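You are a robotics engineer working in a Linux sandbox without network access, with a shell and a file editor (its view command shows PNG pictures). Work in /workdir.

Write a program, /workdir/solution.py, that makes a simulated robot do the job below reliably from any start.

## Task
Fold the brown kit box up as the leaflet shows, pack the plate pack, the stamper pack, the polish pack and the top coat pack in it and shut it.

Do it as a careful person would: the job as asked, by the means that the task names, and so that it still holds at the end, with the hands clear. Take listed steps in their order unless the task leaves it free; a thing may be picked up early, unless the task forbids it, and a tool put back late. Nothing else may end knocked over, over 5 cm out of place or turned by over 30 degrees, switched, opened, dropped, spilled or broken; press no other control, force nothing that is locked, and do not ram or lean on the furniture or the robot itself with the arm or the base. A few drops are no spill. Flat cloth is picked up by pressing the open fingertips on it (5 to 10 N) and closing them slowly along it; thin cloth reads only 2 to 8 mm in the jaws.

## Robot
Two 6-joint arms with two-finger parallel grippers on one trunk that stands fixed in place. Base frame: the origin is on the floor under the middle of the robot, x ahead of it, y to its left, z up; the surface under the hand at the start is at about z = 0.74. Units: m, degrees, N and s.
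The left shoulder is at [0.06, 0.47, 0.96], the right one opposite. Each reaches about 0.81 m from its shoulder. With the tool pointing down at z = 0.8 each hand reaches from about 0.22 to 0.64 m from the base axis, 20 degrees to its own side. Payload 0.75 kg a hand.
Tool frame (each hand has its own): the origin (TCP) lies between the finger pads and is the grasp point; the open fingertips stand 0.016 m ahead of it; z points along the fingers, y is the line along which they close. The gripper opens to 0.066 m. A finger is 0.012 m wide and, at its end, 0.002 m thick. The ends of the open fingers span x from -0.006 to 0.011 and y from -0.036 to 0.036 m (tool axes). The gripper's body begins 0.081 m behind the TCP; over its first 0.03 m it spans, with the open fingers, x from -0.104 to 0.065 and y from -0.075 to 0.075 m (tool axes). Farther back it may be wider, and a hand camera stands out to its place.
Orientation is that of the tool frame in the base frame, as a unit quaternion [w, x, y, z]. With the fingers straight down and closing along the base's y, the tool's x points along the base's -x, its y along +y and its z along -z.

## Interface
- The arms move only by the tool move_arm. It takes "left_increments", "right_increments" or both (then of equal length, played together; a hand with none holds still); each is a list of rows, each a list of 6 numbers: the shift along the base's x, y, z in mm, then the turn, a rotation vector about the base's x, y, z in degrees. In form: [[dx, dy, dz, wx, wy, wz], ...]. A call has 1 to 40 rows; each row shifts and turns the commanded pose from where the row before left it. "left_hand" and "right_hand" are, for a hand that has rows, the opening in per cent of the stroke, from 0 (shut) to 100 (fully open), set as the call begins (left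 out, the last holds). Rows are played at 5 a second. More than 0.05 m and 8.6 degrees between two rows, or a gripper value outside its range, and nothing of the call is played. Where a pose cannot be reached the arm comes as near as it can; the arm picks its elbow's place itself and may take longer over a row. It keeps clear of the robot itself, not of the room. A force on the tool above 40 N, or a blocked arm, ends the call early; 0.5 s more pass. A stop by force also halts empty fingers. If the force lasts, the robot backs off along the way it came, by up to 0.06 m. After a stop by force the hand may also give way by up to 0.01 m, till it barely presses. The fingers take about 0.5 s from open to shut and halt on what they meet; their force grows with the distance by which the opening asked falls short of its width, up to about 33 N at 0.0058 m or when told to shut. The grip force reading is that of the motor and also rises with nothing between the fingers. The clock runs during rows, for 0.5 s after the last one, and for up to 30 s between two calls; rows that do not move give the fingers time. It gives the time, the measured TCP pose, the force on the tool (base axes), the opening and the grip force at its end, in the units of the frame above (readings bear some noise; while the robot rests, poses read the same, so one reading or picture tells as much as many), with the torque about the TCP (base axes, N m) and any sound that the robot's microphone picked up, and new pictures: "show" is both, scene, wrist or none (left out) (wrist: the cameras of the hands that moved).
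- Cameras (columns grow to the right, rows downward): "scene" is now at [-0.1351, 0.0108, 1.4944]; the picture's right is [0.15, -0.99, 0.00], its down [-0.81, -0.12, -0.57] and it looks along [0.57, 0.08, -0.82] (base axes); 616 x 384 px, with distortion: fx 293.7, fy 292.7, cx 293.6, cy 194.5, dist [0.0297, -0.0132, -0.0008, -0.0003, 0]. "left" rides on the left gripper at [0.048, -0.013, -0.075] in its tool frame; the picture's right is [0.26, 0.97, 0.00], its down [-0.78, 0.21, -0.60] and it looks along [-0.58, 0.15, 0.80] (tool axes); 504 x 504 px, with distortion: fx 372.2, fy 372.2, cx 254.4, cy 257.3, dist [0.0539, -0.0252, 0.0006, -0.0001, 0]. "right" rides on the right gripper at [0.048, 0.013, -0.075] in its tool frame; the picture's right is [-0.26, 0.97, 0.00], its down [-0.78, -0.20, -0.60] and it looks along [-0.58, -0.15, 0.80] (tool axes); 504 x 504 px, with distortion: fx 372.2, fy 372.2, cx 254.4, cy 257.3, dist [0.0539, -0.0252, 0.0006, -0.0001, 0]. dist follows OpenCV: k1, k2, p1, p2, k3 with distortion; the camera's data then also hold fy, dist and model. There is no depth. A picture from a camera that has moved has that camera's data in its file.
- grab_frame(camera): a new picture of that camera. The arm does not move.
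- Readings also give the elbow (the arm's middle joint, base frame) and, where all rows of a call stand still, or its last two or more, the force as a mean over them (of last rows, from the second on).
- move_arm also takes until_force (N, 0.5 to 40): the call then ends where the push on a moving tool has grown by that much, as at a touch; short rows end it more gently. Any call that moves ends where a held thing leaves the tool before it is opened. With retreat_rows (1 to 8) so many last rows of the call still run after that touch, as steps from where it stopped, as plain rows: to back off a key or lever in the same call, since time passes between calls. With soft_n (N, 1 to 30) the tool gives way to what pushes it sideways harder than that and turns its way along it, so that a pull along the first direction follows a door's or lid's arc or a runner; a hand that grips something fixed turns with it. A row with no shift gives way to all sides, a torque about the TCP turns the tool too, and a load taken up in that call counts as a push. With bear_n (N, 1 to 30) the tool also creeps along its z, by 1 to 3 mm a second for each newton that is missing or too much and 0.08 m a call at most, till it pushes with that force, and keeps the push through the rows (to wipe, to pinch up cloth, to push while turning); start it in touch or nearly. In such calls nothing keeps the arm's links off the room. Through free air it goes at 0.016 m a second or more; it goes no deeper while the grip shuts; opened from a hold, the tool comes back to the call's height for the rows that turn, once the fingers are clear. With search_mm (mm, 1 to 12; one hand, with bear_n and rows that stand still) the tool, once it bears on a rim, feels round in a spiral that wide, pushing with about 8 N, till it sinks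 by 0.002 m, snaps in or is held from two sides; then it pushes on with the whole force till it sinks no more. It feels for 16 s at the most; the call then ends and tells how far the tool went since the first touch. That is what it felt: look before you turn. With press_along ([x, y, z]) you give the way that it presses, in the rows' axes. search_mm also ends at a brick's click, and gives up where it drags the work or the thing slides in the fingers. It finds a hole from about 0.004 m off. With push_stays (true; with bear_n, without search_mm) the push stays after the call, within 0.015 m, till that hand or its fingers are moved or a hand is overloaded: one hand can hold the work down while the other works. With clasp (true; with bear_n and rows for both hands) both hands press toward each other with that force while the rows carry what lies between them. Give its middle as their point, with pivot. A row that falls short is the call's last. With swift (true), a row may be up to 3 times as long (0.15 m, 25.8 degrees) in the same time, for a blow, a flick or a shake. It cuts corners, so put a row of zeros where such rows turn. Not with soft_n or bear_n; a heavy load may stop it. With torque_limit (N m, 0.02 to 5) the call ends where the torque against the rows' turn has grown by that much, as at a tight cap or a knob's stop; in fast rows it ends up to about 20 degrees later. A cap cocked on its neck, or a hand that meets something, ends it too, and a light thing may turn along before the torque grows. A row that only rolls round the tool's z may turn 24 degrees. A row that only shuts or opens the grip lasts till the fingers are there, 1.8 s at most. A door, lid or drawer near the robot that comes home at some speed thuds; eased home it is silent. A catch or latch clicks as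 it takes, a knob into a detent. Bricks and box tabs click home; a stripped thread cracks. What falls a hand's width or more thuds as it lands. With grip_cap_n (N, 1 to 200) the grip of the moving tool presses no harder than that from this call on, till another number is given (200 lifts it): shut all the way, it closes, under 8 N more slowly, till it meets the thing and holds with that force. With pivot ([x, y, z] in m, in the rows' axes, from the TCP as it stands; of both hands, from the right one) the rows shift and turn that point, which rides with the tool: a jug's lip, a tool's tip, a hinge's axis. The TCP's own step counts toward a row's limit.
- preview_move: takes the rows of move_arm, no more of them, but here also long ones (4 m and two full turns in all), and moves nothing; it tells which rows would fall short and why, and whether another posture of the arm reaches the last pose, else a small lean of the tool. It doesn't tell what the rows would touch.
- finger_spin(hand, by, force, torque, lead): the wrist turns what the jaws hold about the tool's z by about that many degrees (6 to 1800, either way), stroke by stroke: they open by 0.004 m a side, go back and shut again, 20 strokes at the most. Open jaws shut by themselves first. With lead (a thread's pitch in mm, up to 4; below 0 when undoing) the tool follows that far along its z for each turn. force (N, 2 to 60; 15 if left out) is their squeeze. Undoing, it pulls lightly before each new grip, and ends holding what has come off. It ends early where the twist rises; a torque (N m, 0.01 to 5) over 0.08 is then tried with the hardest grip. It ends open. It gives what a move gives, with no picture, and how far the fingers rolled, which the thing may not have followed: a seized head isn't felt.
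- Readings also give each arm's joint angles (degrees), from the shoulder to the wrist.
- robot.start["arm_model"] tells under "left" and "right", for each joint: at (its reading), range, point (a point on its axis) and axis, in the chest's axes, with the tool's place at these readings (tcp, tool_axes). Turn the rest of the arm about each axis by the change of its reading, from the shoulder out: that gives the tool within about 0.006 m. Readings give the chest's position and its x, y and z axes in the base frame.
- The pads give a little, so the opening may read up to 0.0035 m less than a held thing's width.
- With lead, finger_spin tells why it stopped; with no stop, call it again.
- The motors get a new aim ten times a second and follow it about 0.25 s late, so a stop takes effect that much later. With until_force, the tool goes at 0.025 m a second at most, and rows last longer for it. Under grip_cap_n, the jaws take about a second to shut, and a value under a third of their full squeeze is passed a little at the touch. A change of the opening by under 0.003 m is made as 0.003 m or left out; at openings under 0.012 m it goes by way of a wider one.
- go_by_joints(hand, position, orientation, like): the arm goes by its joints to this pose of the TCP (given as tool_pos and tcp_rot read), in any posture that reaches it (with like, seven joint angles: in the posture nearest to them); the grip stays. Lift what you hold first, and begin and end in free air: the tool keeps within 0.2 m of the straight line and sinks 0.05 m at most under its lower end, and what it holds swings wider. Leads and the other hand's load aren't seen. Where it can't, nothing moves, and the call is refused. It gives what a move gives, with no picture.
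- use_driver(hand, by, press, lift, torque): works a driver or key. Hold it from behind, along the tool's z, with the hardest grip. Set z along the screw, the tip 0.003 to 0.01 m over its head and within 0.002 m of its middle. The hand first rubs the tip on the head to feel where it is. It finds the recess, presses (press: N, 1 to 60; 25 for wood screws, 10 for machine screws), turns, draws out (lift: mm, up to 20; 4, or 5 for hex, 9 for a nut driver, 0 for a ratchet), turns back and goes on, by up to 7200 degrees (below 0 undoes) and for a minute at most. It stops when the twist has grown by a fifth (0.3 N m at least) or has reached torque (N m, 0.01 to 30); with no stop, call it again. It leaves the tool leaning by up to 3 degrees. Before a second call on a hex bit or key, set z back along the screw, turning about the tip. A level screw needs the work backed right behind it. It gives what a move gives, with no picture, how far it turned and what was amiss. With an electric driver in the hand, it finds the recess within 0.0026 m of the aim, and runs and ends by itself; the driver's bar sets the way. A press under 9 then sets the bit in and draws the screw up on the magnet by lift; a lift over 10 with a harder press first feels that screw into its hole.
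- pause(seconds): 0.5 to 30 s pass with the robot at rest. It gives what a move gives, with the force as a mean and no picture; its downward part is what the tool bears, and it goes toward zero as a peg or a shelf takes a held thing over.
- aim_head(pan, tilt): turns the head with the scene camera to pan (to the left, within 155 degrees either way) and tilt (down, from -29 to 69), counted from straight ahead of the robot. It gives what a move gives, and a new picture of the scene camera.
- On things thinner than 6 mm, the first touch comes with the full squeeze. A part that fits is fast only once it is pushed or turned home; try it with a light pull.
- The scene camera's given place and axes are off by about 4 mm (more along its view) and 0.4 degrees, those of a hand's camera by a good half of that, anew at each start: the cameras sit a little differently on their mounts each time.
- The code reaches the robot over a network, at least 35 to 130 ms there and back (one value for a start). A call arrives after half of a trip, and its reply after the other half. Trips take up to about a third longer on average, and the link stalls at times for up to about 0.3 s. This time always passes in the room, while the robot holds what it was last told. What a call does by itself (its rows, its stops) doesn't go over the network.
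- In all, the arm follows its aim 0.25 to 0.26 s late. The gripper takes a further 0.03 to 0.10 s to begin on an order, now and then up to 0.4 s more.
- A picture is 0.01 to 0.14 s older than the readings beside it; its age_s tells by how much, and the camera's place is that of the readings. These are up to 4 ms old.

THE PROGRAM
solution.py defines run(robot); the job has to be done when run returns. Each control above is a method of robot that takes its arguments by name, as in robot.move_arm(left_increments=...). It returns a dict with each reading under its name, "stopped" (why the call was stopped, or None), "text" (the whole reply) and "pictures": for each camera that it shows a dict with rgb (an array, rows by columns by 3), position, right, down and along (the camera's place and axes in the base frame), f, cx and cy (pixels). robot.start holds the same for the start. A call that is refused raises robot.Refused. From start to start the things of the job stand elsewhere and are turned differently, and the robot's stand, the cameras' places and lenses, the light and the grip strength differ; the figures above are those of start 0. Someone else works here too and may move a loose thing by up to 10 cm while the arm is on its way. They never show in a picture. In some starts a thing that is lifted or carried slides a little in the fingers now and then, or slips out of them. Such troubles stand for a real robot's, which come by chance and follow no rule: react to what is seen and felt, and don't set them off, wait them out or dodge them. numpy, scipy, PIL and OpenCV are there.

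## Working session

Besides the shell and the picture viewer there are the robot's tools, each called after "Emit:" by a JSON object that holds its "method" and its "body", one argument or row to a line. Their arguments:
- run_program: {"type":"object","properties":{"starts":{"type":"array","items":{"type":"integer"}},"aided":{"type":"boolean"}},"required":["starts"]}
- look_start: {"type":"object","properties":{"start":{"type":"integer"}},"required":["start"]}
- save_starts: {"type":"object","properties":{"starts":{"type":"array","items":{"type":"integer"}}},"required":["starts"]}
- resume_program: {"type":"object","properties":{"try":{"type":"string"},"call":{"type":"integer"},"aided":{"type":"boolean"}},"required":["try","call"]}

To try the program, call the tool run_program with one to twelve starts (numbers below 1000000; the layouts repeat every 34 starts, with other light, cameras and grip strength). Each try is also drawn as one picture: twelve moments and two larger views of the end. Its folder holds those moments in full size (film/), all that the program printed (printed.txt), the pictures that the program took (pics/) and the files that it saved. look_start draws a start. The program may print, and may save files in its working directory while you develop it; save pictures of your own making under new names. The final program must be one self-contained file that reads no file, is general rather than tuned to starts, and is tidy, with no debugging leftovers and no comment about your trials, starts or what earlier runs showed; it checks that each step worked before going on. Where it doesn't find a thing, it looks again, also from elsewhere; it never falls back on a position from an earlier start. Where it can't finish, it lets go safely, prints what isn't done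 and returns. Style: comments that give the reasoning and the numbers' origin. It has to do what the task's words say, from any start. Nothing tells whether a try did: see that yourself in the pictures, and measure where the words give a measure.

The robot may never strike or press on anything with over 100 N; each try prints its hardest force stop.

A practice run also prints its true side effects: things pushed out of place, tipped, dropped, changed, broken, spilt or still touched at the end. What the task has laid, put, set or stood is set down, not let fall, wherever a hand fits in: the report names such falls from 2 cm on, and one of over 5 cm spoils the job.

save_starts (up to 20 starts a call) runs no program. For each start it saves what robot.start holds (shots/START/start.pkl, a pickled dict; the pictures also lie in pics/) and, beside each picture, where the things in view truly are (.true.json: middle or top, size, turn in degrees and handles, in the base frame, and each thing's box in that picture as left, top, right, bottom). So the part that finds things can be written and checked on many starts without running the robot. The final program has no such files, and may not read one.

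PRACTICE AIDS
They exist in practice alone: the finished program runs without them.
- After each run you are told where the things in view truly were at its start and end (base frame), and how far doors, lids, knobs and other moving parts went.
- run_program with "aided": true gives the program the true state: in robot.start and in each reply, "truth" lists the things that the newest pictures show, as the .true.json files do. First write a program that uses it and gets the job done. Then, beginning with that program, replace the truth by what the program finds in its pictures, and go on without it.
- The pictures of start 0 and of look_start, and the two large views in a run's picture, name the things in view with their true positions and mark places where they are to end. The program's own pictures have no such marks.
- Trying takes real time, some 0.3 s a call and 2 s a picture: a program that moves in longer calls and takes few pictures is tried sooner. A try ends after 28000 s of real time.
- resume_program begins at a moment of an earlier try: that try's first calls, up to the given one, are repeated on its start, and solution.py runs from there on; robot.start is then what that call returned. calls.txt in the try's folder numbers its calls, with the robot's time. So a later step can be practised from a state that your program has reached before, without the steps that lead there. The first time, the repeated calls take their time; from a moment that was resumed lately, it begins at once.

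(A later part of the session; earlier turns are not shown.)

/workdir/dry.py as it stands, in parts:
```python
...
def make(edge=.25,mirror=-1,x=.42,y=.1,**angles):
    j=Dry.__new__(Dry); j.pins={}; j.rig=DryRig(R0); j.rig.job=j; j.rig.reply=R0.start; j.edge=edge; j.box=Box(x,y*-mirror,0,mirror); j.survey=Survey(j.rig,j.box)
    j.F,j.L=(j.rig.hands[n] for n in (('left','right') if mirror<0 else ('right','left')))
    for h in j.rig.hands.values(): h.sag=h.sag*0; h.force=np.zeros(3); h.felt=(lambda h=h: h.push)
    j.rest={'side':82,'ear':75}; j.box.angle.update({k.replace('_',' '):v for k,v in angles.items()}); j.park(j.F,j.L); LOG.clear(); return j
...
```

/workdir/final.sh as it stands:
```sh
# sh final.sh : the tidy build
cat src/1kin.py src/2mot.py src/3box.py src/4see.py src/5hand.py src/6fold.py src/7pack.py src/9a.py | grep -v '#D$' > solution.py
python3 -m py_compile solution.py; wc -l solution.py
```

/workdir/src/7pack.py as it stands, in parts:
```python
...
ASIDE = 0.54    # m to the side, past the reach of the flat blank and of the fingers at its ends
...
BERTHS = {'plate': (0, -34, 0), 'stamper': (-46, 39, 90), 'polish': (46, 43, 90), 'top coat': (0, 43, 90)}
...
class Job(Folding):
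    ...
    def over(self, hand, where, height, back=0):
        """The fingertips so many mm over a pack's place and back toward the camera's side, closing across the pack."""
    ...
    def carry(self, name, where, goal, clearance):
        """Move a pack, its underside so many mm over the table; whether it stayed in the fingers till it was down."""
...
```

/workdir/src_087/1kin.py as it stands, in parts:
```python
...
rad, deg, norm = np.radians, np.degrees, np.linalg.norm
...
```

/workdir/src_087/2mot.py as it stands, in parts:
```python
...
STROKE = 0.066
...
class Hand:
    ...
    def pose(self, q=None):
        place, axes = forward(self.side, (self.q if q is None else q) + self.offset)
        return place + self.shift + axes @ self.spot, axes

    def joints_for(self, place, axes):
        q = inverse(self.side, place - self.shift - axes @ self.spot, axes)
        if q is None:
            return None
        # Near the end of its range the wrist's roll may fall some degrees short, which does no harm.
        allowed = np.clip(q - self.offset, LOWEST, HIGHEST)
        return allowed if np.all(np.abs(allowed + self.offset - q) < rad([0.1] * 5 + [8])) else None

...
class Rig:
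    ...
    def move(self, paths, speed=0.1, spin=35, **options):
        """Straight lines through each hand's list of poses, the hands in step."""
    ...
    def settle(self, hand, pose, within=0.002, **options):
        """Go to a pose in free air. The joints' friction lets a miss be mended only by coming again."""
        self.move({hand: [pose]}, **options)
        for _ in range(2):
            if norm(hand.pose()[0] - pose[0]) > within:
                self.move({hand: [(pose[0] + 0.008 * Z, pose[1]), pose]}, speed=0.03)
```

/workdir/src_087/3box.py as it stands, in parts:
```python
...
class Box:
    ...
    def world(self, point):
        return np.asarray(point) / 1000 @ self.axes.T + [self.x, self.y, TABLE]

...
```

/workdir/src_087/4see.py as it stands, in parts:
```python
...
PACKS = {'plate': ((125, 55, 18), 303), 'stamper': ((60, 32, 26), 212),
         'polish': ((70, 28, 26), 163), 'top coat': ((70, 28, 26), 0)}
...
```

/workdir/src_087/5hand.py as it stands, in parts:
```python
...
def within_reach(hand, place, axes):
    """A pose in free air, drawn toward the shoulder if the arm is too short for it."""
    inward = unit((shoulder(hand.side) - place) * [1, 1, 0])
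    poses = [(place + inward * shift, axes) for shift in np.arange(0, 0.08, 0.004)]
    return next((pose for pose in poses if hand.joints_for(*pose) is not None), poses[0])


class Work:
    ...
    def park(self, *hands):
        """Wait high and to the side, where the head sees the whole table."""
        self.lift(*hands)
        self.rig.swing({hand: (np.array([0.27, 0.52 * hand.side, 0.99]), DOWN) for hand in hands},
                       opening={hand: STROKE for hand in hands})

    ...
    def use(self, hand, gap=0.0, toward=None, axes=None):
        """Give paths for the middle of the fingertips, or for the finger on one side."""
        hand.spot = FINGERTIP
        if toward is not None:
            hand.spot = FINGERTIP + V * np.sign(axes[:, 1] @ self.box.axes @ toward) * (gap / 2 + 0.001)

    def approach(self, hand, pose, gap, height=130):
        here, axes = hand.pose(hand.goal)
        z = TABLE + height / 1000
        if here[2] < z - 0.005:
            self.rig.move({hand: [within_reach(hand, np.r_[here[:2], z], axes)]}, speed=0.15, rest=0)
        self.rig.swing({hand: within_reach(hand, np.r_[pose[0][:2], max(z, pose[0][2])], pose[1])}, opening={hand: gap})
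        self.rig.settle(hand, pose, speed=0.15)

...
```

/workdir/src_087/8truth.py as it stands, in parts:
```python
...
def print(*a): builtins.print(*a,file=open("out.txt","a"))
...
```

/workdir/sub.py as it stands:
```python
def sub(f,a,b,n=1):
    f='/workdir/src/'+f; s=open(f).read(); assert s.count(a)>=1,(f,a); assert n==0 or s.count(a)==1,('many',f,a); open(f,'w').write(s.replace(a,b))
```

```bash
cd /workdir; cat dry.py; grep -n "SAVE clear_table" -B12 runs/087_start225/out.txt | cut -c1-160; grep "top coat" runs/087_start225/packs.txt | head -20
```

```text
"""Kinematic dry run: reach and clearances.  from dry import *; job=make(edge,mirror); ...; report()"""
import pickle,sys
from scipy.spatial import cKDTree
exec(''.join(open('/workdir/src/'+f).read() for f in ('1kin.py','2mot.py','3box.py','4see.py','5hand.py','6fold.py','7pack.py')))
np.set_printoptions(precision=3,suppress=True,linewidth=200)
def note(*a): pass
def save(*a): pass
TRUE={}
def peek(*a): pass
def note_pry(*a): pass
def log_pack(*a): pass
LAST={'count':0}
def note_pack(*a): pass
def dump(*a): pass
def log_reply(*a): pass
def true_angle(*a): return 0
def blk(x,y,z,s=12):
    g=np.stack(np.meshgrid(*[np.linspace(a,b,max(2,int((b-a)/s)+1)) for a,b in (x,y,z)]),-1).reshape(-1,3); return g
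BODY=np.vstack([blk((-45,25),(-78,78),(-108,-75)),blk((-104,-45),(-40,40),(-140,-80)),blk((40,65),(-28,28),(-95,-60)),blk((-30,30),(-30,30),(-210,-108),20)])
def fingers(g):
    o=[]
    for d in np.arange(0,92,5.):
        k=min(d,66)/66
        for s in(1,-1):
            for x in np.linspace(-2.5-32*k,7.5+17*k,4):
                for y in (g/2+.07*d,g/2+2+.42*min(d,70)): o.append((x,s*y,16-d))
    return np.array(o)
def cloud(h,q,g):
    p,R,pts,_=chain(h.side,q); f=fingers(g*1000)
    arm=np.vstack([np.linspace(pts[0],pts[2],12),np.linspace(pts[2],pts[3],12)])
    return p+f/1000@R.T, p+BODY/1000@R.T, arm
LOG={}; WH={}; TAG=['']
def low(k,v):
    d=LOG.setdefault(TAG[0],{})
    if v<d.get(k,1e9):
        f=sys._getframe(); w=[]
        while f:
            if f.f_code.co_filename=='<string>' and f.f_code.co_name not in('play','move','swing','settle','<listcomp>'): w.append(f.f_code.co_name)
            f=f.f_back
        WH[TAG[0],k]='/'.join(w[:2])
    d[k]=min(d.get(k,1e9),v)
def tag(t): TAG[0]=t
def check(job):
    c={h:cloud(h,h.q,h.gap) for h in job.rig.hands.values()}; a,b=c.values()
    A,B=np.vstack(a[:2]),np.vstack(b[:2]); tA,tB=cKDTree(A),cKDTree(B)
    low('hands',1000*min(tA.query(B)[0].min(),tA.query(b[2])[0].min()-.033,tB.query(a[2])[0].min()-.033,cKDTree(a[2]).query(b[2])[0].min()-.066))
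    for h,(f,body,arm) in c.items():
        n='F' if h is job.F else 'L'; P=np.vstack([f,body])
        low('table',1000*(min(body[:,2].min(),arm[:,2].min()-.033)-TABLE))
        d=np.maximum(P[:,0]-.15,P[:,2]-.89); low('deck',1000*d.min())
        s=(np.abs(P[:,1]-.1)<.35)&(P[:,2]<TABLE+.22)
        if s.any(): low('leaflet',1000*(job.edge+.42+.25*(P[s,2]-TABLE)-P[s,0]).min())
        low('J'+n,deg(min((h.q-LOWEST).min(),(HIGHEST-h.q).min())))
        Q=job.box.local(P)
        for name,ang in job.box.angle.items():
            m,sh=job.box.placing(name)
            if abs(m[2,2])>.99 and sh[2]<5 or name in job.moving: continue
            q=(Q-sh)@m; e=np.maximum((q[:,:2]@HULLS[name][:,:2].T+HULLS[name][:,2]).max(1),0); dd=np.hypot(e,q[:,2]).min()
            if dd<12: low(n+':'+name,dd)
class Dry(Job):
    moving=()
    def look(s,*a,**k): return None
    def find_box(s,*a,**k):
        if s.box.angle['back']>50: s.box.angle['lid']=90
    def slide(s,*a):
        m=s.moving; s.moving=list(PANELS); r=Job.slide(s,*a); s.moving=m; return r
    def pinch(s,h): h.gap=0; return True
    def feel_down(s,hand,pose,d): s.rig.move({hand:[pose]}); return True
    def expect_box(s): pass
    def level(s,h): pass
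    def bear(s,*a): pass
    def lid_angle(s): return 90
    def pry(s,hand,at,inward,force,width,top): s.rig.move({hand:[at(-5,0,6),at(0,0,11),at(width-np.sqrt(width**2-top**2),top,20)]})
    def land(s,hand,pose,height,*a,**k): s.rig.move({hand:[(np.r_[pose[0][:2],TABLE+height/1000],pose[1])]}); return height
    def measure(s,name,angles,*a,**k): s.box.angle[name]=s.box.angle[name] if 'ear' in name.split() else {"top":52,"back":80,"lid":20}.get(name,85); return s.box.angle[name]
class DryRig(Rig):
    def play(s,tracks,push=None,opening=None,**k):
        for h,g in (opening or {}).items(): h.gap=g if k.get("grip_cap_n")!=18 else .0055
        for i in range(len(next(iter(tracks.values())))):
            for h,t in tracks.items():
                if np.abs(t[i]-h.q).max()>rad(25): print('JUMP',TAG[0],h.name,deg(t[i]-h.q))
                h.q=h.goal=h.order=t[i]; h.push=np.array((push or {}).get(h,np.zeros(3)),float)
            check(s.job)
    clicks=property(lambda s:2,lambda s,v:0)
    def wait(s,t): pass
    def picture(s,c): return None
class R0: start=pickle.load(open('/workdir/shots/15/start.pkl','rb'))
def make(edge=.25,mirror=-1,x=.42,y=.1,**angles):
    j=Dry.__new__(Dry); j.pins={}; j.rig=DryRig(R0); j.rig.job=j; j.rig.reply=R0.start; j.edge=edge; j.box=Box(x,y*-mirror,0,mirror); j.survey=Survey(j.rig,j.box)
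    j.F,j.L=(j.rig.hands[n] for n in (('left','right') if mirror<0 else ('right','left')))
    for h in j.rig.hands.values(): h.sag=h.sag*0; h.force=np.zeros(3); h.felt=(lambda h=h: h.push)
    j.rest={'side':82,'ear':75}; j.box.angle.update({k.replace('_',' '):v for k,v in angles.items()}); j.park(j.F,j.L); LOG.clear(); return j
def report():
    lim={'hands':40,'table':20,'deck':25,'leaflet':40,'JF':4,'JL':4}
    print(' | '.join(t+': '+o for t,d in LOG.items() if (o:=' '.join(f'{k}={v:.0f}({WH[t,k]})' for k,v in d.items() if v<lim.get(k,99)))))
    LOG.clear()
1-25 41s SAVE find_blank  | 436 65 -15 / 429 61 -15
2:159 191s SAVE clear_table  | 437 65 -15 / 429 61 -15
137 top coat far 0.22 mis 0.5 [266. 441.] | lift -6 [1. 1.] mis 0.3 [266. 438.] | [265. 440. 753.] t 0
141 top coat far 0.13 mis 8.7 [305. 508.] | lift -52 [ -86. -101.] mis 1.0 [323. 509.] | [302. 532. 753.] t 0
145 top coat far 0.13 mis 13.1 [312. 497.] | lift -455 [-45.   1.] mis 1.5 [501. 535.] | [302. 532. 753.] t 0
149 top coat far 0.14 mis 6.1 [305. 517.] | lift -59 [ 5. 13.] mis 2.5 [329. 517.] | [302. 532. 753.] t 0
1194 top coat far 0.21 mis 0.5 [309. 537.] | lift -3 [3. 1.] mis 0.4 [309. 539.] | [302. 532. 753.] t 0
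1198 top coat far 0.15 mis 0.3 [308. 537.] | lift -2 [1. 0.] mis 0.2 [308. 538.] | [302. 532. 753.] t 0
1246 top coat far 0.21 mis 0.6 [308. 538.] | lift -5 [1. 0.] mis 0.3 [307. 541.] | [299. 532. 753.] t 0
1250 top coat far 0.15 mis 0.3 [307. 538.] | lift -2 [1. 0.] mis 0.2 [306. 538.] | [299. 532. 753.] t 0
1299 top coat far 0.21 mis 0.4 [306. 538.] | lift -3 [2. 0.] mis 0.3 [305. 541.] | [296. 533. 753.] t 0
1302 top coat far 0.15 mis 0.3 [305. 539.] | lift -2 [0. 0.] mis 0.2 [305. 540.] | [296. 533. 753.] t 0
1350 top coat far 0.21 mis 0.5 [305. 540.] | lift -3 [3. 1.] mis 0.4 [304. 543.] | [295. 533. 753.] t 0
1354 top coat far 0.15 mis 0.3 [305. 540.] | lift -2 [0. 0.] mis 0.2 [304. 541.] | [295. 533. 753.] t 0
```

```bash
cd /workdir; cat > t38.py <<'EOF'
import dry
from dry import *
dry.check=lambda job: None
import io,contextlib
bad=[];n=0
rng=np.random.default_rng(0)
class D(Dry):
    def look_over(s,hand,name,where,views):
        s.use(hand)
        for height,back in views: s.approach(hand, within_reach(hand, *s.over(hand, where, height, back)), STROKE, height=height)
        return where.copy()
    def pick(s,hand,name,where):
        r=Job.pick(s,hand,name,where); hand.gap=PACKS[name][0][1]/1000; return r
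kinds={}
for i in range(int(sys.argv[1])):
    mirror=rng.choice([-1,1]); j=make(.25,mirror,.37,0,front=89.5); j.__class__=D
    for h in j.rig.hands.values(): h.offset=rad(rng.normal(size=6)*[.7,.7,.7,3,3,3])
    j.park(j.F,j.L)
    name=rng.choice(list(PACKS)); where=np.array([rng.uniform(.22,.66),rng.uniform(-.64,.64),rng.uniform(-np.pi,np.pi),0])
    if rng.random()<.5:
        u,y,yaw=BERTHS[name]; goal=np.r_[j.box.world((u,y*mirror+4,0))[:2],rad(yaw+rng.normal()*3),0]; c=72; kind='in'
    else:
        goal=np.array([rng.uniform(.33,.58),np.sign(where[1])*ASIDE,0,0]); c=38; kind='aside'
    f=io.StringIO()
    with contextlib.redirect_stdout(f):
        try: r=j.carry(name,where,goal,c)
        except Stuck as e: print('STUCK',e)
    o=f.getvalue()
    if 'JUMP' in o or 'STUCK' in o:
        k='JUMP' if 'JUMP' in o else 'STUCK'; kinds[k]=kinds.get(k,0)+1
        if kinds[k]<=12: print(kind,name,where[:2],round(deg(where[2])),goal[:2],o.split('\n')[0][:110])
print(kinds)
EOF
time python3 t38.py 1000
```

```text
{}
real	0m10.182s
user	0m10.303s
sys	0m0.060s
```

```bash
cd /workdir; sed -i 's/^class D(Dry):/class D(Dry):\n    def feel_down(s,hand,pose,d): s.rig.move({hand:[(pose[0]-d[-1]\/1000*Z,pose[1])]}); return False/' t38.py; time python3 t38.py 1500
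```

```text
in stamper [0.363 0.632] 101 [0.324 0.043] JUMP  left [   4.638    0.509   -0.71    -0.       0.201 -344.   ]
in polish [ 0.447 -0.578] 88 [0.416 0.039] JUMP  right [   2.97     0.698   -1.08     0.839   -0.622 -344.   ]
in stamper [ 0.643 -0.547] -96 [0.324 0.035] JUMP  right [   2.821   -0.523    0.924   -0.034    0.074 -343.396]
in polish [0.262 0.527] -91 [0.416 0.047]     carry: the left hand cannot reach [0.416 0.047 0.824] 0
in top coat [0.483 0.568] -80 [0.37  0.047] JUMP  left [   3.423    0.311   -0.514   -0.       0.203 -343.575]
in polish [ 0.269 -0.601] -113 [0.416 0.047] JUMP  right [   3.696    1.589   -2.074    1.123   -0.383 -344.   ]
in polish [0.582 0.544] 97 [0.416 0.047] JUMP  left [   2.937   -0.279    0.499   -0.      -0.22  -344.   ]
in stamper [0.582 0.583] -93 [0.324 0.043]     carry: the left hand cannot reach [0.324 0.043 0.824] 0
in stamper [0.506 0.627] -83 [0.324 0.035] JUMP  left [   3.632   -0.291    0.473   -0.      -0.182 -342.281]
in stamper [ 0.508 -0.532] -95 [0.324 0.043] JUMP  right [   3.214    0.117   -0.193    0.232   -0.089 -344.   ]
in top coat [ 0.392 -0.631] -94 [0.37  0.047] JUMP  right [   3.493    0.82    -1.234    0.632   -0.249 -344.   ]
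in polish [0.272 0.628] 118 [0.416 0.039] JUMP  left [   4.539    1.598   -2.094   -0.       0.496 -344.   ]
{'JUMP': 10, 'STUCK': 2}
real	0m20.545s
user	0m20.685s
sys	0m0.056s
```

```bash
cd /workdir; python3 - <<'EOF'
from sub import sub
sub('2mot.py','''        self.move({hand: [pose]}, **options)
        for _ in range(2):''','''        path, end = [pose], hand.joints_for(*pose)
        if end is not None and abs(end[5] - hand.goal[5]) > rad(60):
            # A long turn has to go the way round that the wrist's range allows, which may not be the shorter.
            path.insert(0, ((hand.pose(hand.goal)[0] + pose[0]) / 2, hand.pose((hand.goal + end) / 2)[1]))
        self.move({hand: path}, **options)
        for _ in range(2):''')
EOF
time python3 t38.py 6000
```

```text
aside polish [ 0.235 -0.473] -136 [ 0.332 -0.54 ] STUCK the right hand cannot reach [ 0.235 -0.473  0.752]
{'STUCK': 1}
real	1m24.748s
user	1m24.884s
sys	0m0.044s
```

```bash
cd /workdir; sh final.sh; python3 lint.py | head -5; grep -n "#D\|peek\|note(\|truth\|builtins" solution.py | head; awk 'length>140' solution.py | wc -l; cp solution.py old/final_088.py
```

```text
1804 solution.py
unused globals ['run']
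attrs never read set() methods never used {'__init__'}
long lines []
['    """Lays the model\'s outline on a picture by moving the camera, the box and its creases.', '# The packs: length, width and height in mm, and the hue of their print in degrees.', '    # Glare pales the print, so the limit follows the strongest colour nearby.', '        moving = carried_by(name)', '        keep = np.isinf(meets(self.box, view.place, rays, [other for other in PANELS if other not in moving]))', '            scores.append(seen[keep] @ np.isfinite(meets(self.box, view.place, rays[keep], moving)))', '            # A stretched arm trails by some mm in free air too, but it keeps moving.', "                print('Trying again, since %s.' % trouble)", "            print('Stopped, since %s. Not done: %s.' % (trouble, ', '.join(name for _, name in steps[number:])))", "    print('The box is folded, packed and shut.')"]
0
```

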